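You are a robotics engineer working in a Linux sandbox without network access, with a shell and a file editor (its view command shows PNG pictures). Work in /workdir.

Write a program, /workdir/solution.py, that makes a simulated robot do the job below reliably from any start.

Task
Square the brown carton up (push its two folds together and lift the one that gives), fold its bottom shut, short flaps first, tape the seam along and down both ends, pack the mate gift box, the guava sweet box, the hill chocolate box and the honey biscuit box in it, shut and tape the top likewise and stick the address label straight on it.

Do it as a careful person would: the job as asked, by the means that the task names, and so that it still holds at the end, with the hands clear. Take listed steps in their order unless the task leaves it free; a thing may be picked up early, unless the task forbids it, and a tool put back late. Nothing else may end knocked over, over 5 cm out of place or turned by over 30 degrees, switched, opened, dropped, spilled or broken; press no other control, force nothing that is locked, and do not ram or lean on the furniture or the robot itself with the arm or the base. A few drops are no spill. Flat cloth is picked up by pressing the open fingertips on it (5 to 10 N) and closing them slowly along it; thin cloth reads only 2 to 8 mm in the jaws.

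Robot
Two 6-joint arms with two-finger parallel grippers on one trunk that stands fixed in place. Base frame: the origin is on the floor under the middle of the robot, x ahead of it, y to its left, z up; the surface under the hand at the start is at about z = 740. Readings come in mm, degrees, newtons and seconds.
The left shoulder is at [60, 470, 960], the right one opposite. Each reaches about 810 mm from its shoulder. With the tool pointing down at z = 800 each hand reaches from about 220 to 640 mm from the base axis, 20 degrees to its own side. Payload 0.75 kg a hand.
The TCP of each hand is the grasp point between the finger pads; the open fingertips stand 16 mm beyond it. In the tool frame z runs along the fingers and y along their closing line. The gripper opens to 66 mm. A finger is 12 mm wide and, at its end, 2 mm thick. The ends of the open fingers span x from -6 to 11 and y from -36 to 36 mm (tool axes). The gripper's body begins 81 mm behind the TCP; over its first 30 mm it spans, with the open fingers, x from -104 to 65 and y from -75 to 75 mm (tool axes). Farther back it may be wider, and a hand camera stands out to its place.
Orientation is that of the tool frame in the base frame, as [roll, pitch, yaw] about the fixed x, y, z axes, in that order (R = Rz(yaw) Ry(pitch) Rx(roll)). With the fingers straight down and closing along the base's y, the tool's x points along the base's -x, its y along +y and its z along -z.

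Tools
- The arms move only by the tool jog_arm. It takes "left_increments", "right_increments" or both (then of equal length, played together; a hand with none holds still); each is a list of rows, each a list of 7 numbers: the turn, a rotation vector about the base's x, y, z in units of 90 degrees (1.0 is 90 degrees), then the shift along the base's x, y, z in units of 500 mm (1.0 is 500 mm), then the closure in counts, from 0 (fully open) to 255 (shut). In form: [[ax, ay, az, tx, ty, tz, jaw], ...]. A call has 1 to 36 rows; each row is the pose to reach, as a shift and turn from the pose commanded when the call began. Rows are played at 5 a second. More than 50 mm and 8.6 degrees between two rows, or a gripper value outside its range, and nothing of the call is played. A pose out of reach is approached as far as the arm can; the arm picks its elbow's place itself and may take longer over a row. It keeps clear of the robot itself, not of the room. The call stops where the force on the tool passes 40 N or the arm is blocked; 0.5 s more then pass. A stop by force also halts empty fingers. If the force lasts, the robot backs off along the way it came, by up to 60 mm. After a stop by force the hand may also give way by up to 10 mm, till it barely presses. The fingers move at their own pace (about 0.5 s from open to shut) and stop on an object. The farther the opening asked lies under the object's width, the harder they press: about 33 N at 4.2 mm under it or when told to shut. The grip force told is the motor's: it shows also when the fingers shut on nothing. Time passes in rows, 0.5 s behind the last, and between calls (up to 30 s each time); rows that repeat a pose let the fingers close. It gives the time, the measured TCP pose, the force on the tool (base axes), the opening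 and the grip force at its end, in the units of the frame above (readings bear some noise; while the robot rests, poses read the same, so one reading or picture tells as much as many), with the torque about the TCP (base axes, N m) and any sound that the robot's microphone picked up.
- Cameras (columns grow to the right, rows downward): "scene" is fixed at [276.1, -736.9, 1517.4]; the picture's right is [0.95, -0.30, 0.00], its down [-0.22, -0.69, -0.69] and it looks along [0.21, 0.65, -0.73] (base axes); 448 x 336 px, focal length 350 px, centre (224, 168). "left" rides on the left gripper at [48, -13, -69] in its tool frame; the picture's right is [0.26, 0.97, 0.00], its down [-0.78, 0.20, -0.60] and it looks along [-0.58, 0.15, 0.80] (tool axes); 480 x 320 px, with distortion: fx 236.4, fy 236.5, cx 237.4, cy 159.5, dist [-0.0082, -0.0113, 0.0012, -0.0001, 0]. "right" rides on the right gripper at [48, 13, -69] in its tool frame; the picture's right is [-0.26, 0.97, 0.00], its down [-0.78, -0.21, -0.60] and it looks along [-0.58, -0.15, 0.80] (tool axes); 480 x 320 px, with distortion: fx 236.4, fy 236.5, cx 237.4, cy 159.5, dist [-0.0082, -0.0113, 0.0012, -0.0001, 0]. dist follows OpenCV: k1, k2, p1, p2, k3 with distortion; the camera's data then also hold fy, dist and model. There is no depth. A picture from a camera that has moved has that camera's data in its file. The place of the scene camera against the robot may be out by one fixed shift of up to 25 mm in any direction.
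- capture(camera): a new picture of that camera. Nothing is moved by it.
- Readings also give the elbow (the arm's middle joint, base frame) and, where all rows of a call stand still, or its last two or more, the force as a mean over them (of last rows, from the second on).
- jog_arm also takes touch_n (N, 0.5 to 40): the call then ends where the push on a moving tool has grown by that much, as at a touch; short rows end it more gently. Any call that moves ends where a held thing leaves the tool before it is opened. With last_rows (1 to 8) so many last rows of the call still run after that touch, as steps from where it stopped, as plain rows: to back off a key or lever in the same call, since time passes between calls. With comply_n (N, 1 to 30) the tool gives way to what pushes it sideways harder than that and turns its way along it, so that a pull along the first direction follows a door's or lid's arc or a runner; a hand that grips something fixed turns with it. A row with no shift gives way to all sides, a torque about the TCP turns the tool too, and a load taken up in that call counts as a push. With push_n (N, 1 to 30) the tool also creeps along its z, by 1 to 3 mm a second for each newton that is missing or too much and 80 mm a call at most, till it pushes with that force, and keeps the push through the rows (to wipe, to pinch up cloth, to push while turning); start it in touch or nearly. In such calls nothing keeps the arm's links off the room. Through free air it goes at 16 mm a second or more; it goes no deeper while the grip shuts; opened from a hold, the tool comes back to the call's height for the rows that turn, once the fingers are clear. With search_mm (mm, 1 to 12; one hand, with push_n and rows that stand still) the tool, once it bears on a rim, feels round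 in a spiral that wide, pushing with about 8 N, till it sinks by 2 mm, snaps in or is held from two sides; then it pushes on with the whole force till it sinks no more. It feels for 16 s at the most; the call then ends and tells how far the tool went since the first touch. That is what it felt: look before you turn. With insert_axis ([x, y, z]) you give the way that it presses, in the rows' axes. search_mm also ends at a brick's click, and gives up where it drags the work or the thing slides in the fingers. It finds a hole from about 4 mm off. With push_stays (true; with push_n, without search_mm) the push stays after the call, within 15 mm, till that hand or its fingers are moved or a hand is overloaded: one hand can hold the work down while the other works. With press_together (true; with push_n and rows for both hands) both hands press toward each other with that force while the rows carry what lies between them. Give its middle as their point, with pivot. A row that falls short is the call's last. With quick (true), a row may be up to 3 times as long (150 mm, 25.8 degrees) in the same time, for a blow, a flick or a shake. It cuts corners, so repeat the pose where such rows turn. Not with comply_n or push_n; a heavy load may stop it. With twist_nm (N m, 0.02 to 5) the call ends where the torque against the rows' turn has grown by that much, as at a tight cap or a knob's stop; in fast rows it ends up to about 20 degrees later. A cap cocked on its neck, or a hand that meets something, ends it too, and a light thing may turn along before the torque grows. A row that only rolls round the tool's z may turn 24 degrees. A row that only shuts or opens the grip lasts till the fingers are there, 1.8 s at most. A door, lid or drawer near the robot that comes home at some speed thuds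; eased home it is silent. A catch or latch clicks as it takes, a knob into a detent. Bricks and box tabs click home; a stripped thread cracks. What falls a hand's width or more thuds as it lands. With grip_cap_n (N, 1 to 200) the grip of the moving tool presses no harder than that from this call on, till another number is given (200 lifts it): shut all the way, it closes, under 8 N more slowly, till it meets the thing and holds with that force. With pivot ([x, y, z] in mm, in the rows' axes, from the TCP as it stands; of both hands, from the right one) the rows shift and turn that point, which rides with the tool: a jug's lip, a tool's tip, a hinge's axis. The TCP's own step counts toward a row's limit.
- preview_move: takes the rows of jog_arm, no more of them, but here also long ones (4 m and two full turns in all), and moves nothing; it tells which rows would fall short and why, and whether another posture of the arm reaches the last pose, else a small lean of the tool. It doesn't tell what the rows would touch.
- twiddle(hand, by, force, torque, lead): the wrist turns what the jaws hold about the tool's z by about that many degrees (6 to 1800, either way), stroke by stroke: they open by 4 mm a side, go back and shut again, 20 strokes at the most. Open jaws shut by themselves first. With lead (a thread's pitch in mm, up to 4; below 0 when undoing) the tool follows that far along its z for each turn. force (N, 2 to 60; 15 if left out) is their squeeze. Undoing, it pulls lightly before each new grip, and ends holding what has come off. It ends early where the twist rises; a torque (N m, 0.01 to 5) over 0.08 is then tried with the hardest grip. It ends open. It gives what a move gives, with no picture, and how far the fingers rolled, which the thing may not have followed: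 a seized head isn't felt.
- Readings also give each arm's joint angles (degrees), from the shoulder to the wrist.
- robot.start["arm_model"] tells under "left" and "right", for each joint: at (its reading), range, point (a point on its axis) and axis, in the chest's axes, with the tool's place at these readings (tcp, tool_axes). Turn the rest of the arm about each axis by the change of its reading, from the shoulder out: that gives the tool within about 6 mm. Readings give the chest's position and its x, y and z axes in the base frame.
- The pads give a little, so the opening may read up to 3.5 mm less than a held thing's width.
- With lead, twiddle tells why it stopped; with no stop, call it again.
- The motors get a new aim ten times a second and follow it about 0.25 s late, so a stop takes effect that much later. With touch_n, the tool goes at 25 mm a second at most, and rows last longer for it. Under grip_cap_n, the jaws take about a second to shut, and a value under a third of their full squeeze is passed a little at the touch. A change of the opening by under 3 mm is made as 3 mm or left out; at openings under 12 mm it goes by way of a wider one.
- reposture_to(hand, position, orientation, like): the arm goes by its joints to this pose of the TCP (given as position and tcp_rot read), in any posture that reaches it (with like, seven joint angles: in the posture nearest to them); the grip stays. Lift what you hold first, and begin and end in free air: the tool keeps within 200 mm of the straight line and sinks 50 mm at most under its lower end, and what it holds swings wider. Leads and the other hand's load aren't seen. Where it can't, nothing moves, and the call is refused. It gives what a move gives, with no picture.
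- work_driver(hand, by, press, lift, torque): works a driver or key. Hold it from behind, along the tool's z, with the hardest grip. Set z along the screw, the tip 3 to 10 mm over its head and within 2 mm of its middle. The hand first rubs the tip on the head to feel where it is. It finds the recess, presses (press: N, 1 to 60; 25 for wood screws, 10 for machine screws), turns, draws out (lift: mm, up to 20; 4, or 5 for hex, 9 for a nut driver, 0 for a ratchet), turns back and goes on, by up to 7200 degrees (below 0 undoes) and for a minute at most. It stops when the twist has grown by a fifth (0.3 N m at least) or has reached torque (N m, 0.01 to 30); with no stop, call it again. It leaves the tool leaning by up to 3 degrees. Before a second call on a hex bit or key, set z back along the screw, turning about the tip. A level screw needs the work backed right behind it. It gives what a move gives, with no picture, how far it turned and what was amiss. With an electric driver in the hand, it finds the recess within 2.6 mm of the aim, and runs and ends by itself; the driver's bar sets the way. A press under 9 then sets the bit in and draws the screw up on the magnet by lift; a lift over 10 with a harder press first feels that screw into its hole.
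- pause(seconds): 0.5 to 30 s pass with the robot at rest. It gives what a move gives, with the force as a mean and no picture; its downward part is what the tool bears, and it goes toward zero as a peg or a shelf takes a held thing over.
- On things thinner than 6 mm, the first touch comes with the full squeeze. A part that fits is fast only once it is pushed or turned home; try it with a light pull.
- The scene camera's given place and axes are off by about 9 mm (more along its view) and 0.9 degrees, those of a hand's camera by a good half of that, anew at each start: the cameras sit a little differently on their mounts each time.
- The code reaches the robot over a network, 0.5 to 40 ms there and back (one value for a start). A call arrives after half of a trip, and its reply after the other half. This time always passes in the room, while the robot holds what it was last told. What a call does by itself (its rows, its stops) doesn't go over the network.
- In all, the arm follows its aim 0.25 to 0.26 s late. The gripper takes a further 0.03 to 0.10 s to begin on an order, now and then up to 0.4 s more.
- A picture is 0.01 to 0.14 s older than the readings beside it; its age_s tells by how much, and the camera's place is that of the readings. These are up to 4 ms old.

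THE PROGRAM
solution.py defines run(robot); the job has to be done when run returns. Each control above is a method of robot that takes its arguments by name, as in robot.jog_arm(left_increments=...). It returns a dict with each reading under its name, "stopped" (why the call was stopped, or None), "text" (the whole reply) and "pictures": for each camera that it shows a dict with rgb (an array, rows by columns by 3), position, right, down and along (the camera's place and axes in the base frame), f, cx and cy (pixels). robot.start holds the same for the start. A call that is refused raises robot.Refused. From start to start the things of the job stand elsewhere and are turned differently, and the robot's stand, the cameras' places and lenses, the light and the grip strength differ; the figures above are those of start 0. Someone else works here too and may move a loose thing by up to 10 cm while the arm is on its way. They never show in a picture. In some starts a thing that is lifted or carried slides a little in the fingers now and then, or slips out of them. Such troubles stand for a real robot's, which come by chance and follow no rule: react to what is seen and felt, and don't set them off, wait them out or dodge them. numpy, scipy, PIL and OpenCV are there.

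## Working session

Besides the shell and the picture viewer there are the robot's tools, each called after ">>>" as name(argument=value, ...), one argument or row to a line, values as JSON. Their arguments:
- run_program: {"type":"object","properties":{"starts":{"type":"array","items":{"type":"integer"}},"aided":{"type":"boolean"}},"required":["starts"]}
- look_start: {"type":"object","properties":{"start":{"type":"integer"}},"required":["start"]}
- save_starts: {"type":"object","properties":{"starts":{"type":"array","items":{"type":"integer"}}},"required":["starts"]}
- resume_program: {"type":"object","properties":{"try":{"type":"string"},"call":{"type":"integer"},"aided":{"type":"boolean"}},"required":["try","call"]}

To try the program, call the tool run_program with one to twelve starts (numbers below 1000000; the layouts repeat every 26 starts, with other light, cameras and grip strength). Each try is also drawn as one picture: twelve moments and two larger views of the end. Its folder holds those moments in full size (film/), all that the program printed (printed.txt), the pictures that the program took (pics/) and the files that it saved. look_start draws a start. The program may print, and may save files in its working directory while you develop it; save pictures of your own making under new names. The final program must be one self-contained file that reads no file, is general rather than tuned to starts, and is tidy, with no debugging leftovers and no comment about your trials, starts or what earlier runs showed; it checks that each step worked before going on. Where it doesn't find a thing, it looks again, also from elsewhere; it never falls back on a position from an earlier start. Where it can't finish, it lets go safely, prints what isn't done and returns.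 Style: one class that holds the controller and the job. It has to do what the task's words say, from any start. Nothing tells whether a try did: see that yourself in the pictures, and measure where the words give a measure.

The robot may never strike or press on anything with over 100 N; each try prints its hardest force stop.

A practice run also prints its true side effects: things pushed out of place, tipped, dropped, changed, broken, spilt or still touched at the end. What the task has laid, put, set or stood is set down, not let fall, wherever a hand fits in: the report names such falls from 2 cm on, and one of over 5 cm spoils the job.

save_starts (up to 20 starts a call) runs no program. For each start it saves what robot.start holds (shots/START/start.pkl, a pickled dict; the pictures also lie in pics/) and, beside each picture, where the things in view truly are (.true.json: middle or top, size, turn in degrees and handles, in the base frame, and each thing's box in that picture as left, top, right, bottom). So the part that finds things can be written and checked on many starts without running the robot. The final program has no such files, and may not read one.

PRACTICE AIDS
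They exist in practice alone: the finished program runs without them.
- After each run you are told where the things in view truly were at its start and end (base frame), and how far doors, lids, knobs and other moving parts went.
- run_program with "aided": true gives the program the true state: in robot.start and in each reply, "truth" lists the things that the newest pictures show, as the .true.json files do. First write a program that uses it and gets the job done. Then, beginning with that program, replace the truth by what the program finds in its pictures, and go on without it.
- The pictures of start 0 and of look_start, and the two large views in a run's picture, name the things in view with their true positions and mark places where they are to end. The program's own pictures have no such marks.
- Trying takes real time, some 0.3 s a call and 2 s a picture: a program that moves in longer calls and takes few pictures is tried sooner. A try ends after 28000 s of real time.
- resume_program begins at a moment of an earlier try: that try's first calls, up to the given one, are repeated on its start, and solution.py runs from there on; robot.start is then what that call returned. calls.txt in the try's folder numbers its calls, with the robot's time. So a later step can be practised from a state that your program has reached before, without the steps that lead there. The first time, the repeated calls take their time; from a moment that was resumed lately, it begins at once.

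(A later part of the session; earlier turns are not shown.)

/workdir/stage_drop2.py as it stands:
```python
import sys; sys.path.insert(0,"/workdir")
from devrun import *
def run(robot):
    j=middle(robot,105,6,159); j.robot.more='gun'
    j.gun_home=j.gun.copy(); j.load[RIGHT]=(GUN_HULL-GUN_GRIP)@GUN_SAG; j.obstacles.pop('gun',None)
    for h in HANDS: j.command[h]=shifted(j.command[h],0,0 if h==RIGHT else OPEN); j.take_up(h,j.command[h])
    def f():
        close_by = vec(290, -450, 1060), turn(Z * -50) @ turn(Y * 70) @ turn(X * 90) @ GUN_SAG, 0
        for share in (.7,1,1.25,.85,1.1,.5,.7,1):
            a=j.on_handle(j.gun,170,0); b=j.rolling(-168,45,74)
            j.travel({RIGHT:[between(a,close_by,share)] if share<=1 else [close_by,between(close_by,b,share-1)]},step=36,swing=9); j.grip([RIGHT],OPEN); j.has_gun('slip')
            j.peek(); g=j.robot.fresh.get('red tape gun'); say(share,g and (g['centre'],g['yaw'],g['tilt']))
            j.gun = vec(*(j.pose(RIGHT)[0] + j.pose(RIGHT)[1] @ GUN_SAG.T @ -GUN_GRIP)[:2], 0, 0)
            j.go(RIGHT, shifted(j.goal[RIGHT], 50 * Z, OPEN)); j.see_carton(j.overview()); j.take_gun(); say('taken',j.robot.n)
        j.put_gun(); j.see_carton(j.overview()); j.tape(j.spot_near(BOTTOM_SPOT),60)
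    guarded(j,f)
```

```bash
cd /workdir && cat src/g_tape.py src/z_tail.py; cat devrun.py
```

```text
    # Taping

    def on_handle(self, place, up, opening):
        """The right hand on the handle of the gun that lies at a place, as it holds it to tape."""
        return on_gun(HANDLE, *place) + up * Z, turn(Z * place[2]) @ turn(Y * -36) @ turn(X * 180), opening

    def on_butt(self, place, end, up, opening, ahead=0, lean=0):
        """The right hand from above on the end of the handle, with its camera toward the gun's nose or (-1) away."""
        way = heading(place[2])
        return on_gun(BUTT, *place) + up * Z + ahead * way, leaning(end * way, (-way, lean)), opening

    def rolling(self, distance, up, tilt, aside=0):
        """The right hand with the gun's roller at a place by the seam, and its handle raised by `tilt`."""
        middle, along, across = self.frame()
        frame = np.column_stack([-along * cos(tilt) - Z * sin(tilt), Z * cos(tilt) - along * sin(tilt), -across])
        roller = middle + distance * along + (aside + self.gun_aside) * across + (up + 2) * Z
        return roller + frame @ (GUN_GRIP - ROLLER), frame @ turn(Y * self.gun_swing) @ GUN_SAG, 0

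    def gun_margin(self, place):
        """Above zero if the hand can take the gun at a place as it must, and its wrist stays bent the usual way."""
        poses = [self.on_handle(place, up, 56) for up in (0, 42, 95, 170)]
        q = np.array([inverse(RIGHT, p) for p in poses])
        return min(10 * place[3] - 1, q[:, 3].min(), q[:, 4].min() - 8, 152 - q[:, 5].max(), min(leeway(RIGHT, p) for p in poses) - 8,
                   clearance(hull(56) @ poses[0][1].T + poses[0][0], self.blocks('table', 'gun')) / 2)

    def gun_spot(self):
        """The place nearest to the gun's own where the hand takes it well."""
        changes = sorted(itertools.product(range(-40, 101, 10), range(-60, 61, 10), range(-30, 61, 5)), key=lambda c: norm(vec(*c) * (1, 1, 2)))
        spots = (vec(*(self.gun_home[:3] + change), 1) for change in changes)
        return next((spot for spot in spots if self.gun_margin(spot) > 5), self.gun_home)

    def tip_gun(self, views):
        """If the gun is seen to stand on its roll, handle down or up, tips it onto its side; returns whether it did.

        Where the hand has no room for that, it first slides the gun into the open. By choice the hub is left up."""
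        def way(side, goal, end, lean):
            rolled = [tips_at(point + ((up - 18) * cos(angle) + 32 * sin(angle)) * Z,
                              turn(nose * side * angle) @ leaning(end * nose, (-nose, lean)), 0)
                      for point, angle in ((foot, 0), (goal, 0), (goal, 20), (goal, 40), (goal, 60))]
            return [backed(rolled[0], 70, OPEN), backed(rolled[0], 0, OPEN), *rolled, backed(rolled[-1], 0, OPEN), backed(rolled[-1], 70, OPEN)]

        def room(poses):
            return min(leeway_along(RIGHT, poses), *(inverse(RIGHT, p)[4] - 15 for p in poses),
                       *(clearance(self.body(RIGHT, p), self.blocks('gun')) for p in poses))

        handle, score, up = max(((*self.scan(views, 'red', up, (length, 30), range(0, 180, 6), self.tabletop & (self.cells[..., 1] < 0)), up)
                                 for up, length in ((42, 110), (175, 80))), key=lambda found: found[1])
        foot = vec(*handle[:2], TABLE)
        in_line = (np.abs((self.cells - foot) @ turn(Z * handle[2])) < (180, 55, 1)).all(2)
        rolls = (self.floor_map(views, colour, 70).clip(0) * self.tabletop * in_line for colour in ('orange', 'card'))
        roll = next((roll for roll in rolls if roll.sum() * CELL ** 2 > 400), None)  # in the shade tape looks like card
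        if score < .6 or roll is None:
            return False
        nose = unit(np.tensordot(roll, self.cells - foot, 2))
        for side, goal in itertools.product((1, -1), np.linspace(foot, vec(*GUN_SPOT, TABLE) - 90 * nose, 3)):
            poses = max((way(side, goal, end, lean) for end in (1, -1) for lean in (0, 20, 35, -8)), key=room)
            if room(poses) > 0:
                break
        else:
            return False
        self.travel({RIGHT: poses[:1]})
        for pose in poses[1:]:
            self.go(RIGHT, pose, step=15, hold=2)
        self.gun = vec(*(goal + 80 * nose)[:2], 0, 0)
        return True

    def see_gun(self, closely):
        """Finds the gun; returns whether it lies as it was thought to."""
        def seek(views):
            return self.seek_gun(views, self.cells[..., 1] < 0) or len(views) > 2 and self.tip_gun(views)

        before = self.gun
        if closely:
            self.repose(RIGHT, self.on_handle(before, 140, OPEN), False)
        if not (closely and self.seek_gun([self.look(RIGHT)], np.linalg.norm(self.cells[..., :2] - before[:2], axis=2) < 240)):
            self.search(RIGHT, 'tape gun', seek, before)
        return norm(self.gun[:2] - before[:2]) < 25 and abs(wrap(self.gun[2] - before[2])) < 12 and self.gun[3] == before[3] != 0

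    def move_gun(self, spot):
        """Slides the gun to a spot; from afar, or from its wrong side, it is lifted till it hangs and laid down there.

        One that only a leaning hand reaches is just drawn nearer."""
        def reach(place, up, ahead=0, lean=0):
            return min(3, max(leeway(RIGHT, self.on_butt(place, end, up, 0, ahead, lean)) for end in (1, -1)))

        def way(end):
            if not hang:
                return [self.on_butt(place + wrap(spot - place) * k, end, 3, 0, 0, lean) for k in np.linspace(0, 1, 6)]
            laying = (290, 150, 0), (275, 150, 35), (238, 150, 35), (195, 30, 35), (168, 0, 30), (80, 0, 12), (5, 0, 0)
            return [self.on_butt(place, end, 290, 0)] + [self.on_butt(spot, end * place[3], up, 0, *rest) for up, *rest in laying]

        def room(end):
            poses = [self.on_butt(place, end, 0, OPEN, 0, lean)] + way(end)
            return end + min(leeway_along(RIGHT, poses[:2]), leeway_along(RIGHT, poses[2 if hang else 1:]),
                             *(clearance(self.body(RIGHT, p), self.blocks('table', 'gun')) for p in poses))

        place, hang = self.gun, self.gun[3] < 0 or norm(self.gun[:2] - spot[:2]) > 130
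        lean = max((0, 20, -20, 40, -40), key=lambda lean: reach(place, 70, lean=lean))
        if lean or hang and reach(place, 290) < 0:
            hang, spot = False, place + (*(110 * unit(GUN_SPOT - on_gun(BUTT, *place)[:2])), 0, 0)
        elif hang:
            spot = max((spot - (back, 0, 0, 0) for back in range(0, 130, 10)), key=lambda spot: reach(spot, 290, 150))
        for end in sorted((1, -1), key=room, reverse=True):
            self.travel({RIGHT: [self.on_butt(place, end, 70, OPEN, 0, lean)]})
            if not self.go(RIGHT, self.on_butt(place, end, 0, OPEN, 0, lean), step=15):
                break
            self.go(RIGHT, self.on_butt(place, end, 90, OPEN, 0, lean))
        else:
            return
        self.settle([RIGHT], tries=1)
        self.grip([RIGHT], 0, grip_cap_n=14 if hang else 200)
        poses = way(end)
        if self.holds(RIGHT, 23, 3):
            del self.obstacles['gun']
            self.load[RIGHT] = vec(0, 0, 260) + BOX_POINTS * 90 if hang else np.zeros((1, 3))
            if hang and self.has_gun(self.go(RIGHT, poses.pop(0), step=15, hold=3)):
                self.grip([RIGHT], 0, grip_cap_n=200)
                self.has_gun(self.travel({RIGHT: [poses.pop(0)]}, step=30, swing=8))
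            if self.has_gun():
                self.go(RIGHT, *poses, step=10, swing=4, hold=1)
            self.load[RIGHT] = np.zeros((0, 3))
            self.note_gun(spot)
        self.grip([RIGHT], OPEN, grip_cap_n=200)
        self.go(RIGHT, shifted(self.goal[RIGHT], 80 * Z))

    def lift_gun(self):
        """Lifts the gun, at first with a light grip, so that it sags as far as it ever will."""
        def pose(up, opening):
            return self.on_handle(self.gun, up, opening)

        self.go(RIGHT, pose(42, 56))
        self.settle([RIGHT])
        self.go(RIGHT, pose(0, 56), step=15)
        self.settle([RIGHT], tries=1)
        self.grip([RIGHT], 0, grip_cap_n=20)
        lifted = self.holds(RIGHT, 23, 3) and not self.go(RIGHT, *(pose(up, 0) for up in (10, 22, 36, 52, 70, 95, 120, 145, 170)))
        self.grip([RIGHT], 0, grip_cap_n=200)
        if lifted and self.holds(RIGHT, 23, 3):
            self.load[RIGHT] = (GUN_HULL - GUN_GRIP) @ GUN_SAG
            del self.obstacles['gun']
        elif self.holds(RIGHT, 23, 3):
            self.go(RIGHT, pose(0, 0), pose(0, 56), pose(60, 56), step=15)
        else:
            self.go(RIGHT, shifted(self.goal[RIGHT], 0, 56), pose(170, 56))
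        return self.has_gun()

    def take_gun(self):
        for _ in range(12):
            handy = self.gun_margin(self.gun) > 0
            if not self.see_gun(handy):
                continue
            if self.gun_home is None:
                self.gun_home = self.gun
            if not handy:
                self.move_gun(self.gun_spot())
            elif self.lift_gun():
                return
        raise RuntimeError('the tape gun is not to be gripped')

    def has_gun(self, stop=None):
        if stop == 'slip' or not self.holds(RIGHT, 25, 8):
            self.load[RIGHT] = np.zeros((0, 3))
        return len(self.load[RIGHT]) > 0

    def bring_gun(self, pose, left):
        """Carries the gun to pose(), and the left hand to left(); if it has slipped out, it is picked up again.

        The gun is swung close by the robot, clear of what stands along the far side of the table."""
        close_by = vec(290, -450, 1060), turn(Z * -50) @ turn(Y * 70) @ turn(X * 90) @ GUN_SAG, 0
        for _ in range(4):
            if not self.has_gun():
                self.gun = vec(*(self.pose(RIGHT)[0] + self.pose(RIGHT)[1] @ GUN_SAG.T @ -GUN_GRIP)[:2], 0, 0)
                self.go(RIGHT, shifted(self.goal[RIGHT], 50 * Z, OPEN))
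                self.see_carton(self.overview())
                self.take_gun()
            if self.has_gun(self.travel({RIGHT: [close_by, pose()], LEFT: [left()]}, step=36, swing=9)):
                return
        raise RuntimeError('the tape gun keeps slipping out')

    def put_gun(self):
        spot = self.gun_spot()
        for _ in range(3):
            self.bring_gun(lambda: self.on_handle(spot, 130, 0), lambda: self.resting(LEFT))
            if self.has_gun(self.go(RIGHT, self.on_handle(spot, 75, 0))):
                break
        self.go(RIGHT, self.on_handle(spot, 0, 0), step=12, hold=1)
        self.load[RIGHT] = np.zeros((0, 3))
        self.grip([RIGHT], 56)
        self.go(RIGHT, self.on_handle(spot, 110, 56), step=28)
        self.note_gun(spot)
        if norm((spot - self.gun_home) * (1, 1, 1.6, 0)) > 32:
            self.move_gun(self.gun_home)

    def astride(self, up, aside=0):
        """The left hand with a fingertip on each long flap; it is rolled a little, against the give of its wrist."""
        middle, along, across = self.frame()
        return tips_at(middle + 62 * along + aside * across + (up + 2) * Z, turn(along * -1.7) @ leaning(-along, (along, 38)), OPEN)

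    def beside_seam(self, up):
        """The left hand with both fingertips on the back flap, clear of the tape."""
        middle, along, across = self.frame()
        return tips_at(middle + 20 * along + 70 * across + (up + 2) * Z, leaning(across, (across, 45)), 56)

    def along_seam(self):
        """The left hand where its camera looks along the seam."""
        middle, along, across = self.frame()
        return watching(LEFT, middle + 225 * along + 20 * across + 185 * Z, middle - 45 * along + 10 * Z)

    def sight_gun(self, flaps):
        """Returns how far the gun's aim has to go aside for its roller to be on the seam, and how far aside the carton is seen."""
        view, c, (position, tool, _) = self.look(LEFT), self.carton, self.pose(RIGHT)
        frame = tool @ GUN_SAG.T @ turn(Y * -self.gun_swing)
        roller = position + frame @ (ROLLER - GUN_GRIP)
        place, _, carton_agrees = self.fit([view], lambda v: [('card', carton_shape(c.rim, *v, 0, *flaps))],
                                           c.place, (12, 12, 4), (20, 12, 6, 4))
        miss, _, gun_agrees = self.fit([view], lambda v: [('orange', tape_shape(roller + frame @ v[:3], frame @ turn(Y * v[3])))],
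                                       (0, 0, 0, 0), (6, 6, 20, 3), (28, 16, 8, 4))
        if min(carton_agrees, gun_agrees) < .25:
            return 0, 0
        middle, _, across = self.frame(place)
        aside = (roller + frame @ miss[:3] - middle) @ across
        c.place[2] = (c.place[2] + place[2]) / 2
        middle, _, across = self.frame()
        return (roller - middle) @ across - aside - self.gun_aside, (place - c.place) @ across

    def roll(self, *way, step=10, **options):
        """Takes the gun through places as `rolling` has them; returns the sounds that it made."""
        before = len(self.heard)
        if self.has_gun():
            self.has_gun(self.go(RIGHT, *(self.rolling(*place) for place in way), step=step, swing=4, **options))
        return self.heard[before:]

    def start_tape(self, low):
        """Presses the roller on the far end till the tape is heard to run off. Returns where it is aimed, or None."""
        self.roll((-166, 20, 82), (-162, -10, 90), step=30)
        sighted = self.gun_aside
        for aim, aside in (-88, 0), (-82, 16), (-82, -16), (-72, 0):
            self.gun_aside = sighted + aside
            self.roll((-157, low, 95), step=30)
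            self.roll((aim, low, 100, 10), hold=1)
            if 'rip' in self.roll((aim, low + 27, 100, 10), step=7):
                return aim
            self.roll((-157, low + 27, 92), step=25)
        self.roll((-160, 0, 88), (-168, 45, 74), step=25)
        return None

    def roll_on_top(self, aim):
        """Rolls over the far edge, higher if it catches there, and sets the roller on the middle of the seam.

        The gun tends to swing in the jaws at the edge, and the seam then holds its roller aside till that is lifted."""
        along, on_top = self.frame()[1], (-62, 3, 66)
        self.roll((aim, 0, 100, 8), (aim - 8, 12, 98, 6), (aim - 8, 21, 96, 4), (aim - 8, 8, 90), (-82, 5, 79), on_top, step=8)
        for up in 16, 26, 36:
            if self.lag(RIGHT) @ along > 14:
                self.roll((-74, up, 68), (-62, up, 66), on_top, step=8)
        self.go(LEFT, self.astride(15), shifted(self.astride(35), 45 * along), self.along_seam(), step=45, swing=8.4, hold=1)
        for _ in range(3):
            swing = np.clip(self.gun_swing + self.sight_gun((90, 90, 90, 90))[0] / GUN_REACH, -10, 10)
            if abs(swing - self.gun_swing) < 2 and self.holds(RIGHT, 23, 2.2):
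                self.gun_swing = swing
                break
            self.roll((-84, 35, 66), step=8)
            self.gun_swing = swing
            self.roll((-84, 35, 66), (-84, 35, 66), (-80, 3, 66), step=8)

    def roll_along(self, slack):
        """Rolls along the seam till the roller drops over the near edge.

        Returns where that was, and how much lower than usual the gun had to be aimed."""
        self.go(LEFT, shifted(self.beside_seam(60), 110 * self.frame()[1]), self.beside_seam(35), step=45, swing=8.4)
        self.go(LEFT, self.beside_seam(-14), step=14)
        self.roll((-30, 1 - slack / 3, 60), (40, -2 - slack * 2 / 3, 52), (90, -5 - slack, 40), (112, -5 - slack, 34), step=14)
        levels = [self.lag(RIGHT)[2]]
        for edge in range(122, 175, 7):
            self.roll((edge, -5 - slack, 32), step=7)
            levels.append(self.lag(RIGHT)[2])
            if levels[-1] > max(levels[0] + 5, 5.5) or levels[-2] > levels[0] + 5:
                break
        return edge, np.clip(-2 - levels[0] - slack, 0, 10)

    def end_tape(self, tab, slack, edge, lower):
        """Rolls down the near end, and raises the handle till the blade cuts. Returns whether it was heard to."""
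        low, aim = 26 - tab - lower, 104 - slack
        self.roll((edge, -lower, 26), (edge - 4, 2 - lower, 22), (114, -1 - lower, 22), (aim, -5 - lower, 22), (aim, low, 22), step=7)
        cut = any('snap' in self.roll((aim, up, tilt - 20), (108, up, tilt - 10), (120, up, tilt - 4), (140, up, tilt), step=7)
                  for tilt, up in ((56, low), (66, low), (66, low + 12), (70, low + 18)))
        self.roll((165, -20, 58), (175, 10, 58), (175, 70, 58), (175, 70, 58, -100), step=25)
        return cut

    def lay_tape(self, tab):
        """Rolls tape up the far end, along the seam and down the near end, while the left hand holds the carton.

        Tape only takes where the roller bears hard on the card, so the roller is aimed well into the carton;
        the joints give, and so do the jaws, the weaker the more. Returns whether one whole strip was laid and cut."""
        self.gun_aside = self.gun_swing = 0
        self.bring_gun(lambda: self.rolling(-168, 45, 74), self.along_seam)
        miss, seen = self.sight_gun(self.carton.flaps)
        self.gun_aside, aside = miss + 7, 2 + np.clip(seen / 2, -4, 4)
        self.travel({LEFT: [self.astride(75, aside)]})
        self.go(LEFT, self.astride(40, aside), self.astride(-14, aside), step=15)
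        laid = self.tips(LEFT)[2] < self.carton.rim + 20 and abs(self.lag(LEFT) @ self.frame()[2]) < 12
        if laid := laid and (aim := self.start_tape(15 - tab)):
            self.heard, slack = '', np.clip(.85 * (32 - self.now['right_finger_force']), 0, 10)
            self.roll_on_top(aim)
            ending = self.roll_along(slack)
            whole = 'snap' not in self.heard
            laid = self.end_tape(tab, slack, *ending) and whole
        self.go(LEFT, shifted(self.goal[LEFT], 65 * Z))
        return laid

    def taped(self, view, start, end):
        """The share of a line that is orange in a view: as red as the card beside it, but less blue."""
        points = np.linspace(start, end, 20) + vec(10, -10, -58, 58)[:, None, None] * self.frame()[2]
        shades = np.log(sample(view.rgb, self.project(view, points)) + 8)
        red, _, blue = (shades[:2] - np.median(np.vstack(shades[2:]), 0)).T
        return ((red > -.3) & (red - blue > .14)).any(1).mean()

    def tape_seen(self, hand):
        """Whether the left hand sees the strip come along the seam and go down the near end, or the right one, down the far end."""
        middle, along, across = self.frame()
        if hand == LEFT:
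            poses = [watching(hand, middle + 235 * along + 150 * across + 190 * Z, middle + 50 * along)]
        else:
            poses = [watching(hand, middle - out * along - 190 * across + 130 * Z, middle - 110 * along - 20 * Z, -60)
                     for out in (215, 190, 165)]
        self.travel({hand: [max(poses, key=lambda pose: min(leeway(hand, pose), 5))]})
        view, c = self.look(hand), self.carton
        place = self.fit([view], lambda v: [('card', carton_shape(c.rim, *v, 0, 90, 90, 90, 90))], c.place, (10, 10, 3), (14, 10, 6, 4))[0]
        middle, along, _ = self.frame(place)
        end = middle - SIDE[hand] * (HALF_LENGTH + 2) * along
        lines = [(end - 12 * Z, end - 34 * Z)]
        if hand == LEFT:  # the seam glares from the far end
            lines.append((middle + 20 * along + 2 * Z, middle + 112 * along + 2 * Z))
        return all(self.taped(view, *line) > .72 for line in lines)

    def tape(self, spot, tab):
        self.gun_home = None
        for _ in range(5):
            self.take_gun()
            taped = self.lay_tape(tab) and self.tape_seen(LEFT)
            try:
                self.put_gun()
            except RuntimeError as trouble:
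                if self.has_gun():
                    raise
                print(f'The tape gun is not put back: {trouble}.')
            self.see_carton(self.overview(), (90, 90, 90, 90), self.carton.flaps)
            taped = taped and self.tape_seen(RIGHT)
            self.travel({RIGHT: [self.resting(RIGHT)]})
            if taped:
                return
            self.push_back(spot)
        raise RuntimeError('the tape does not lie all along the seam')

    # The whole job

    def steps(self):
        def shut(side, spot, tab):
            return [(f'fold the short {side} flaps', lambda: self.fold_short_flaps(self.spot_near(spot))),
                    (f'fold the long {side} flaps', lambda: self.fold_long_flaps(self.spot_near(spot))),
                    (f'tape the {side}', lambda: self.tape(self.spot_near(spot), tab))]

        return [('find the things', self.survey), ('make room', self.make_room), ('square the carton up', self.square_up),
                ('stand it up', self.stand_up), *shut('bottom', BOTTOM_SPOT, 60), ('turn it over', self.turn_over),
                ('pack the boxes', self.pack), *shut('top', TOP_SPOT, 47), ('stick the label on', self.stick_label)]

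    def let_go(self):
        """Sets down what the hands hold, and draws them back."""
        if self.gun_home is not None and self.has_gun():
            self.put_gun()
        for hand in HANDS:
            if len(self.load[hand]):
                position, tool, _ = self.pose(hand)
                self.go(hand, shifted(self.goal[hand], (TABLE - (self.load[hand] @ tool.T + position)[:, 2].min()) * Z), step=10, touch_n=12)
        self.grip(HANDS, OPEN)
        self.move({h: [shifted(backed(self.pose(h), 50), 60 * Z, OPEN)] for h in HANDS})

    def run(self):
        steps = self.steps()
        for k, (_, step) in enumerate(steps):
            try:
                step()
            except (RuntimeError, self.robot.Refused) as trouble:
                print(f'Stopped: {trouble}. Not done: ' + ', '.join(name for name, _ in steps[k:]) + '.')
                with contextlib.suppress(RuntimeError, self.robot.Refused):
                    self.let_go()
                return
        print('The carton is packed, taped and labelled.')


def run(robot):
    CartonJob(robot).run()
"""development wrapper: logging, checkpoints, resume"""
import sys,os,time,pickle,glob,traceback,re
sys.path.insert(0,'/workdir')
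import numpy as np, cv2
import job
from job import *
np.set_printoptions(precision=1,suppress=True,linewidth=220)
LOG=open('log.txt','w'); REC=open('rec.pkl','wb')
def log(*a): print(*a,file=LOG,flush=True)
def say(*a): print(*a); log(*a)
class Link:
    more=None
    def __init__(s,robot,n=0): s.r=robot; s.start=robot.start; s.Refused=robot.Refused; s.n=n; s.truth={}; s.wall={}; s.fresh={}; s.note(robot.start)
    def note(s,r):
        s.fresh={t['name']:t for t in r.get('truth') or []}; s.truth.update(s.fresh)
    def __getattr__(s,name):
        def call(**kw):
            t=time.time(); r=getattr(s.r,name)(**kw); s.n+=1; s.wall[name]=s.wall.get(name,0)+time.time()-t; s.note(r); return r
        return call
    def brief(s):
        f=s.fresh; out=[]
        for k in ('brown carton','brown carton back wall'):
            if k in f: out.append('%s %s %s %s'%(k[13:] or 'front',f[k]['centre'],f[k].get('yaw',''),f[k].get('tilt','')))
        out+=['%s %.0f'%(''.join(w[0] for w in n.split()[2:]),t['now']) for n,t in sorted(f.items()) if 'now' in t]
        if s.more: out+=['%s %s %s %s'%(k.split()[0],f[k]['centre'],f[k].get('yaw',''),f[k].get('tilt','')) for k in f if re.search(s.more,k)]
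        return ' '.join(out)
def where():
    return '>'.join('%s:%d'%(f.name,f.lineno) for f in traceback.extract_stack() if f.filename.endswith('job.py') and f.name not in('go','move','grip','send','run'))[-60:]
class Dev(CartonJob):
    watch=()
    def send(self,rows,**o):
        r=super().send(rows,**o); w=where()
        extra=[l for l in self.now['text'].split('\n') if not l.startswith(('left_','right_','chest','time_s','left joints','right joints','stops so far','truth'))]
        log('#%d t%.0f %s rows %d'%(self.robot.n,self.now['time_s'],w,max(map(len,rows.values()))),*['| %s tips %s lag %s F %s w %.1f q %s'%(h[0],self.tips(h),self.lag(h),self.force(h),self.read(h)[2],self.joints(h).round().astype(int)) for h in rows],[e[:150] for e in extra] or '')
        if any(re.search(k,w) for k in self.watch): self.peek()
        elif self.robot.fresh and not w.startswith(('survey','make_room')): log('      T',self.robot.brief(),self.gunlog())
        for h in rows: pickle.dump((h,self.robot.n,self.command[h],self.joints(h),self.now[h+'_force'],self.now[h+'_moment'],r),REC); REC.flush()
        return r
    def peek(self,cam='scene'):
        P=self.robot.capture(camera=cam)['pictures'][cam]; cv2.imwrite('p%03d.png'%self.robot.n,P['rgb'][...,::-1]); log('      P%d'%self.robot.n,self.robot.brief(),self.gunlog())
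    def gunlog(self):
        T=self.robot.truth; g=self.robot.fresh.get('red tape gun')
        if not g or not len(self.load[RIGHT]) or self.gun_home is None or self.carton is None: return ''
        F=self.pose(RIGHT)[1]@GUN_SAG.T; o=self.pose(RIGHT)[0]-F@GUN_GRIP; gy=F[:,1]; gc=vec(*g['centre'])
        for _ in range(4): gx=unit(gc-vec(*g['handles'][0])-17*gy); gy=unit(gy-gx*(gx@gy))
        b=heading(self.carton.place[2]+wrap(T['brown carton']['yaw']+90-self.carton.place[2],180)); a=np.cross(Z,b); c=(vec(*T['brown carton']['centre'])+vec(*T['brown carton back wall']['centre']))/2; c[2]=self.carton.rim+2
        B=np.array([a,b,Z]); tilt=lambda x:yaw_of((-x@a,-x[2]))
        return 'roller %s tilt %.0f skew %s read %s %.0f'%(B@(gc+141.5*gx-50.5*gy-c),tilt(gx),57.3*(B@np.cross(gx,gy))[::2],B@(o+F@ROLLER-c),tilt(F[:,0]))
    def taped(self,view,a,b):
        r=super().taped(view,a,b); log('   taped %.2f'%r,view.n); return r
    def sight_gun(self,f):
        r=super().sight_gun(f); log('   sighted: aim aside %.0f carton aside %.0f swing was %.1f'%(*r,self.gun_swing)); return r
    def roll(self,*a,**k):
        r=super().roll(*a,**k)
        if self.gunwatch or 'red tape gun' not in self.robot.fresh: self.peek('right')
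        log('      M %.2f w %.1f ff %.0f'%(vec(*self.now['right_moment'])@self.frame()[2],self.read(RIGHT)[2],self.now['right_finger_force'])); return r
    gunwatch=False
    def view_of(self,hand,shot,joints,pose):
        pickle.dump(dict(hand=hand,shot=shot,joints=joints,pose=pose,truth=self.robot.fresh,fault=self.fault,tint=dict(self.table_tint)),open('v%03d.pkl'%self.robot.n,'wb'))
        v=super().view_of(hand,shot,joints,pose); v.n=self.robot.n; log('#%d look'%v.n,hand,where(),self.robot.brief()); return v
    def fit(self,views,model,guess,*a,**k):
        r=super().fit(views,model,guess,*a,**k); log('   fit',where(),vec(*guess),'->',r[0],'sd',r[1],'agree %.2f'%r[2])
        for v in views:
            if not hasattr(v,'im'): v.im=cv2.resize(np.uint8(v.rgb[...,::-1]),None,fx=1.5,fy=1.5)
            if len(views)>2 and (len(guess)<7 and k.get('calibrate') or len(guess)==4): continue
            for c,F in model(r[0]): cv2.polylines(v.im,[np.int32(np.clip(q*1.5+.25,-3000,3000)*8) for q in self.project(v,F)],True,(255,255,0) if r[2]>.6 else (255,0,255),1,cv2.LINE_AA,3)
            cv2.imwrite('f%03d.png'%v.n,v.im)
        return r
def startno(): return int(os.getcwd().split('start')[-1])
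def main(robot,src=None,first=0,last=99,watch=(),cls=Dev,extra=None,skip=()):
    """src: run whose checkpoint before step `first` is taken up"""
    link=Link(robot); j=cls(link); j.watch=watch
    if src is not None:
        n,state=pickle.load(open(glob.glob('/workdir/runs/%03d_start%d/ck%02d.pkl'%(src,startno(),first))[0],'rb')); j.__dict__.update(state); link.n=n; j.watch=watch
        if len(j.gun)==3: j.gun=np.r_[j.gun,1]; j.obstacles['stand']=block((0,0,0),0,(376,1230,833))
    t0=time.time(); steps=j.steps()
    def check(k):
        pickle.dump((link.n,{a:b for a,b in j.__dict__.items() if a!='robot'}|{'now':{a:b for a,b in j.now.items() if a not in('pictures','truth')}}),open('ck%02d.pkl'%k,'wb'))
    try:
        for k in range(first,min(last+1,len(steps))):
            if k in skip: continue
            check(k); link.more={1:'box',2:'box',8:'box',12:'address'}.get(k); say('== step %d %s: call %d, sim %.0f, wall %.0f'%(k,steps[k][0],link.n,j.now['time_s'],time.time()-t0)); steps[k][1]()
        check(k+1); say('== end: call %d, sim %.0f, wall %.0f'%(link.n,j.now['time_s'],time.time()-t0),{a:round(b) for a,b in link.wall.items()})
        if extra: extra(j)
    except Exception as e:
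        say('FAILED at call',link.n,traceback.format_exc()[-700:]); j.peek()
    return j
def middle(robot,src,step,n,cls=Dev,watch=()):
    """state of checkpoint `step`, but the arms as they are now"""
    link=Link(robot,n); j=cls(link)
    state=pickle.load(open(glob.glob('/workdir/runs/%03d_start%d/ck%02d.pkl'%(src,startno(),step))[0],'rb'))[1]
    j.__dict__.update({k:v for k,v in state.items() if k not in('now','goal','lead','aim','command','drift','owed','unsure','load')}); j.watch=watch
    if len(j.gun)==3: j.gun=np.r_[j.gun,1]; j.obstacles['stand']=block((0,0,0),0,(376,1230,833))
    for h in HANDS: j.take_up(h,j.command[h])
    j.unsure=set(HANDS)
    return j
def guarded(j,f):
    try: f(); say('== done: call',j.robot.n)
    except Exception: say('FAILED at call',j.robot.n,traceback.format_exc()[-700:]); j.peek()
def injaw(j):
    """handle point and butt of the gun in tool axes, and the gun's angle there"""
    g=j.robot.fresh.get('red tape gun')
    if not g: j.peek('right'); g=j.robot.fresh.get('red tape gun')
    if not g: return 'unseen'
    p,R,w=j.pose(RIGHT); c=(vec(*g['centre'])-p)@R; h=(vec(*g['handles'][0])-p)@R; d=c-h
    return 'handle %s centre %s ang %.0f w %.1f ff %.0f g(tool) %s'%(h,c,yaw_of((d[2],-d[0])),w,j.now['right_finger_force'],-10*R[2])
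```

```bash
cd /workdir && cp stage_drop2.py solution.py
```

```text
(no output)
```

>>> resume_program(
  try="105_start34",
  call=159,
  aided=true,
)

```text
start 34: the program ran to its end; ended at 699 s after 285 calls; force stops 0; side effects: none; picture: runs/125_start34/film.png
truly, at the start (base frame, mm): brown carton middle [380.0, -300.0, 742.0], turned -79.0 degrees; mate gift box middle [313.0, -84.0, 760.0], turned 12.0 degrees; brown carton inside top [336.0, -309.0, 828.0], turned -79.0 degrees; guava sweet box middle [387.0, 151.0, 757.0], turned 157.0 degrees; hill chocolate box middle [454.0, -103.0, 753.0], turned -156.0 degrees; honey biscuit box middle [456.0, 20.0, 760.0], turned 30.0 degrees; address label middle [613.0, -59.0, 815.0], turned -62.0 degrees; brown carton left wall middle [373.0, -266.0, 749.0], turned to 2.0 degrees (shut 90.0, open 0.0); brown carton front top flap middle [472.0, -282.0, 742.0], turned to 0.0 degrees (shut 90.0, open 0.0); brown carton back wall middle [413.0, -467.0, 752.0], turned to 178.0 degrees (shut 90.0, open 0.0); brown carton left top flap middle [462.0, -248.0, 749.0], turned to 0.0 degrees (shut 90.0, open 0.0); brown carton back top flap middle [505.0, -449.0, 752.0], turned to 0.0 degrees (shut 90.0, open 0.0); brown carton front bottom flap middle [288.0, -318.0, 742.0], turned to 0.0 degrees (shut 90.0, open 0.0); brown carton left bottom flap middle [285.0, -283.0, 749.0], turned to 0.0 degrees (shut 90.0, open 0.0); brown carton back bottom flap middle [321.0, -485.0, 752.0], turned to 0.0 degrees (shut 90.0, open 0.0); brown carton right bottom flap middle [332.0, -519.0, 745.0], turned to -0.0 degrees (shut 90.0, open 0.0)
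truly, at the end (base frame, mm): brown carton middle [423.0, -20.0, 876.0], turned 154.0 degrees; mate gift box middle [565.0, 164.0, 760.0], turned 89.0 degrees; honey biscuit box middle [474.0, 147.0, 760.0], turned 89.0 degrees; address label middle [613.0, -59.0, 815.0], turned -62.0 degrees; brown carton front bottom flap middle [409.0, -48.0, 957.0], turned to 46.0 degrees (shut 90.0, open 0.0); brown carton back bottom flap middle [355.0, -146.0, 957.0], turned to 45.7 degrees (shut 90.0, open 0.0); brown carton back wall middle [342.0, -174.0, 876.0], turned to 92.3 degrees (shut 90.0, open 0.0); brown carton right bottom flap middle [311.0, -64.0, 924.0], turned to 88.8 degrees (shut 90.0, open 0.0); brown carton right wall middle [272.0, -44.0, 876.0], turned to 87.7 degrees (shut 90.0, open 0.0); brown carton back top flap middle [342.0, -173.0, 783.0], turned to 1.6 degrees (shut 90.0, open 0.0); brown carton left bottom flap middle [454.0, -130.0, 924.0], turned to 88.8 degrees (shut 90.0, open 0.0); brown carton front top flap middle [422.0, -21.0, 783.0], turned to 1.5 degrees (shut 90.0, open 0.0); brown carton right top flap middle [273.0, -44.0, 787.0], turned to -0.0 degrees (shut 90.0, open 0.0); brown carton left wall middle [492.0, -150.0, 876.0], turned to 87.7 degrees (shut 90.0, open 0.0)
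truly, parts that move: brown carton left wall turns from 90 (shut) to 0 (open) degrees: 2 at the start, 2 to 87.7 on the way, 87.7 at the end; brown carton front top flap turns from 90 (shut) to 0 (open) degrees: 0 at the start, 0 to 1.5 on the way, 1.5 at the end; brown carton back wall turns from 90 (shut) to 0 (open) degrees: 178 at the start, 92.3 to 178 on the way, 92.3 at the end; brown carton left top flap turns from 90 (shut) to 0 (open) degrees: 0 at the start, 0 to 0 on the way, 0 at the end; brown carton back top flap turns from 90 (shut) to 0 (open) degrees: 0 at the start, 0 to 1.6 on the way, 1.6 at the end; brown carton front bottom flap turns from 90 (shut) to 0 (open) degrees: 0 at the start, 0 to 46 on the way, 46 at the end; brown carton left bottom flap turns from 90 (shut) to 0 (open) degrees: 0 at the start, 0 to 88.8 on the way, 88.8 at the end; brown carton back bottom flap turns from 90 (shut) to 0 (open) degrees: 0 at the start, 0 to 45.7 on the way, 45.7 at the end
0.7 ([526.0, -506.0, 767.0], -89.0, 174)
taken 191
1 ([578.0, -562.0, 779.0], 157.0, 9)
taken 226
1.25 ([364.0, -530.0, 767.0], 132.0, 176)
taken 256
0.85 ([414.0, -404.0, 803.0], -82.0, 98)
taken 306
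1.1 ([536.0, -620.0, 793.0], 146.0, 90)
taken 349
0.5 ([347.0, -591.0, 767.0], 149.0, 175)
taken 379
0.7 ([483.0, -453.0, 790.0], -129.0, 91)
taken 424
1 ([355.0, -763.0, 768.0], 140.0, 177)
FAILED at call 443 ay('== done: call',j.robot.n)
         ~^^
  File "solution.py", line 14, in f
    j.go(RIGHT, shifted(j.goal[RIGHT], 50 * Z, OPEN)); j.see_carton(j.overview()); j.take_gun(); say('taken',j.robot.n)
                                                                                   ~~~~~~~~~~^^
  File "/workdir/job.py", line 1563, in take_gun
    if not self.see_gun(handy):
           ~~~~~~~~~~~~^^^^^^^
  File "/workdir/job.py", line 1489, in see_gun
    self.search(RIGHT, 'tape gun', seek, before)
    ~~~~~~~~~~~^^^^^^^^^^^^^^^^^^^^^^^^^^^^^^^^^
  File "/workdir/job.py", line 862, in search
    raise RuntimeError(f'the {what} is not to be seen')
RuntimeError: the tape gun is not to be seen
```

```bash
cd /workdir && cp job_119.py solution.py && tail -n 45 runs/125_start34/log.txt | cut -c1-260; ls runs/125_start34/ | tail -n 30 | tr '\n' ' '; sed -n '/def search/,/def seek_gun/p' src/c_see.py | head -120
```

```text
      T front [423.0, -20.0, 876.0] 154.0 90 back wall [342.0, -174.0, 876.0]   bbf 46 btf 2 bw 92 fbf 46 ftf 2 lbf 89 rbf 89 rtf -0 rw 88 
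#429 t685 overview:1042>travel:539 rows 5 | l tips [ 325.3  190.9 1120.3] lag [ 1.1 -2.6 -2.5] F [ 0.   0.5 -0.7] w 66.0 q [ 31  -3  84  30  86 -24] | r tips [ 330.4 -336.5 1118.4] lag [-2.6  1.5 -6.9] F [-4.9 -1.5 -4.7] w 65.8 q [  9 -10  92  24 100 -40] 
      T front [423.0, -20.0, 876.0] 154.0 90 back wall [342.0, -174.0, 876.0]   bbf 46 btf 2 bw 92 fbf 46 ftf 2 lbf 89 ltf 0 rbf 89 rtf -0 rw 88 
#430 look left overview:1043>look:573 front [423.0, -20.0, 876.0] 154.0 90 back wall [342.0, -174.0, 876.0]   bbf 46 btf 2 bw 92 fbf 46 ftf 2 lbf 89 ltf 0 rbf 89 rtf -0 rw 88
#431 look right overview:1043>look:573 front [423.0, -20.0, 876.0] 154.0 90 back wall [342.0, -174.0, 876.0]   bbf 46 btf 2 bw 92 fbf 46 ftf 2 lbf 89 ltf 0 lw 88 rbf 89 rtf -0 rw 88
   fit overview:1044>see_boxes:808>seek_box:794 [390. 270. 740. 120.   0.   0.] -> [390. 270. 740. 120.   0.   0.] sd [20.  20.   1.5 10.   0.1  0.1] agree 0.00
   fit overview:1044>see_boxes:808>seek_box:794 [555. 165. 740.  90.   0.   0.] -> [556.7 167.8 739.3  88.5  -0.    0. ] sd [1.3 0.9 1.4 1.4 0.1 0.1] agree 1.00
   fit overview:1044>see_boxes:808>seek_box:794 [285. 165. 740.  90.   0.   0.] -> [285. 165. 740.  90.   0.   0.] sd [20.  20.   1.5 10.   0.1  0.1] agree 0.00
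   fit overview:1044>see_boxes:808>seek_box:794 [465. 150. 740.  90.   0.   0.] -> [468.9 150.8 740.1  89.8   0.    0. ] sd [0.8 0.7 1.4 1.2 0.1 0.1] agree 1.00
   fit see_carton:1284>find_card:1056 [375.3 -96.5  62.5  -4.   88.   88.   45.9  45.8] -> [375.3 -96.4  64.5  -3.9  88.   88.   45.8  46.1] sd [0.5 0.5 0.4 0.5 8.  8.  0.6 0.7] agree 0.90
#432 t688 take_gun:1563>see_gun:1489>search:858>repose:553>travel:539 rows 6 | r tips [ 294.5 -490.9 1053. ] lag [-1.4 -1.9 -8. ] F [ 5.4 -0.4  1.4] w 65.8 q [ -3 -12 103  -4 103  -2] 
      T front [423.0, -20.0, 876.0] 154.0 90 back wall [342.0, -174.0, 876.0]   bbf 46 btf 2 bw 92 fbf 46 ftf 2 lbf 89 lw 88 rbf 89 rtf -0 rw 88 red [356.0, -763.0, 767.0] 140.0 176 
#433 look right take_gun:1563>see_gun:1489>search:859>look:573 front [423.0, -20.0, 876.0] 154.0 90 back wall [342.0, -174.0, 876.0]   bbf 46 btf 2 bw 92 fbf 46 ftf 2 lbf 89 rbf 89 rtf -0 rw 88 red [356.0, -763.0, 767.0] 140.0 176
#434 t690 take_gun:1563>see_gun:1489>search:858>repose:553>travel:539 rows 4 | r tips [ 302.8 -342.6 1052.6] lag [ 0.2  1.9 -7.6] F [-5.1 -3.  -2.5] w 65.8 q [ 30  -5  96  -4 104  -1] 
      T front [423.0, -20.0, 876.0] 154.0 90 back wall [342.0, -174.0, 876.0]   bbf 46 btf 2 bw 92 fbf 46 ftf 2 lbf 89 ltf 0 rbf 89 rtf -0 rw 88 
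#435 look right take_gun:1563>see_gun:1489>search:859>look:573 front [423.0, -20.0, 876.0] 154.0 90 back wall [342.0, -174.0, 876.0]   bbf 46 btf 2 bw 92 fbf 46 ftf 2 lbf 89 ltf 0 lw 88 rbf 89 rtf -0 rw 88
#436 t692 take_gun:1563>see_gun:1489>search:858>repose:553>travel:539 rows 6 | r tips [ 291.4 -643.4 1052.7] lag [-2.3  2.2 -7.7] F [-3.4  2.  -1.2] w 65.8 q [-35  -2  92  -4 104  -2] 
      T front [423.0, -20.0, 876.0] 154.0 90 back wall [342.0, -174.0, 876.0]   bbf 46 bw 92 fbf 46 ftf 2 lbf 89 rbf 89 rtf -0 rw 88 red [356.0, -763.0, 767.0] 140.0 176 
#437 look right take_gun:1563>see_gun:1489>search:859>look:573 front [423.0, -20.0, 876.0] 154.0 90 back wall [342.0, -174.0, 876.0]   bbf 46 bw 92 fbf 46 ftf 2 lbf 89 rbf 89 rtf -0 rw 88 red [356.0, -763.0, 767.0] 140.0 176
   fit take_gun:1563>see_gun:1489>search:860>seek:1483>seek_gun:840 [ 310.6 -686.   114. ] -> [ 320.8 -696.1  113.9] sd [2.9 4.4 1.3] agree 0.19
#438 t694 take_gun:1563>see_gun:1489>search:858>repose:553>travel:539 rows 4 | r tips [ 424.8 -489.6 1054.4] lag [-1.5 -3.4 -9.4] F [-7.7  0.7 -3.5] w 65.8 q [ -1  13  73  -4 109  -1] 
      T front [423.0, -20.0, 876.0] 154.0 90 back wall [342.0, -174.0, 876.0]   bbf 46 btf 2 bw 92 fbf 46 ftf 2 lbf 89 ltf 0 rbf 89 rtf -0 rw 88 red [356.0, -763.0, 767.0] 140.0 176 
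#439 look right take_gun:1563>see_gun:1489>search:859>look:573 front [423.0, -20.0, 876.0] 154.0 90 back wall [342.0, -174.0, 876.0]   bbf 46 btf 2 bw 92 fbf 46 ftf 2 lbf 89 ltf 0 rbf 89 rtf -0 rw 88 red [356.0, -763.0, 767.0] 140.0 176
#440 t696 take_gun:1563>see_gun:1489>search:858>repose:553>travel:539 rows 5 | r tips [ 162.6 -544.1 1052.6] lag [-3.4  1.3 -7.6] F [ 3.2 -1.3  3.7] w 65.8 q [-31 -33 120  -4 107  -3] 
      T front [423.0, -20.0, 876.0] 154.0 90 back wall [342.0, -174.0, 876.0]   bbf 46 bw 92 fbf 46 ftf 2 lbf 89 rbf 89 rtf -0 rw 88 red [356.0, -763.0, 767.0] 140.0 176 
#441 look right take_gun:1563>see_gun:1489>search:859>look:573 front [423.0, -20.0, 876.0] 154.0 90 back wall [342.0, -174.0, 876.0]   bbf 46 bw 92 fbf 46 ftf 2 lbf 89 rbf 89 rtf -0 rw 88 red [356.0, -763.0, 767.0] 140.0 176
#442 t699 take_gun:1563>see_gun:1489>search:858>repose:553>travel:539 rows 6 | r tips [ 180.6 -383.5 1053.5] lag [-3.2  1.6 -8.5] F [-1.5 -1.6 -2. ] w 65.8 q [ 40 -29 117  -4 106  -3] 
      T front [423.0, -20.0, 876.0] 154.0 90 back wall [342.0, -174.0, 876.0]   bbf 46 btf 2 bw 92 fbf 46 ftf 2 lbf 89 rbf 89 rtf -0 rw 88 
#443 look right take_gun:1563>see_gun:1489>search:859>look:573 front [423.0, -20.0, 876.0] 154.0 90 back wall [342.0, -174.0, 876.0]   bbf 46 btf 2 bw 92 fbf 46 ftf 2 lbf 89 rbf 89 rtf -0 rw 88
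FAILED at call 443 ay('== done: call',j.robot.n)
         ~^^
  File "solution.py", line 14, in f
    j.go(RIGHT, shifted(j.goal[RIGHT], 50 * Z, OPEN)); j.see_carton(j.overview()); j.take_gun(); say('taken',j.robot.n)
                                                                                   ~~~~~~~~~~^^
  File "/workdir/job.py", line 1563, in take_gun
    if not self.see_gun(handy):
           ~~~~~~~~~~~~^^^^^^^
  File "/workdir/job.py", line 1489, in see_gun
    self.search(RIGHT, 'tape gun', seek, before)
    ~~~~~~~~~~~^^^^^^^^^^^^^^^^^^^^^^^^^^^^^^^^^
  File "/workdir/job.py", line 862, in search
    raise RuntimeError(f'the {what} is not to be seen')
RuntimeError: the tape gun is not to be seen

      P444 front [423.0, -20.0, 876.0] 154.0 90 back wall [342.0, -174.0, 876.0]   bbf 46 btf 2 bw 92 fbf 46 ftf 2 lbf 89 lw 88 rbf 89 rtf -0 rw 88 
v312.pkl v313.pkl v315.pkl v317.pkl v319.pkl v321.pkl v332.pkl v334.pkl v343.pkl v355.pkl v356.pkl v358.pkl v360.pkl v373.pkl v385.pkl v386.pkl v388.pkl v390.pkl v392.pkl v403.pkl v405.pkl v418.pkl v430.pkl v431.pkl v433.pkl v435.pkl v437.pkl v439.pkl v441.pkl v443.pkl 
```

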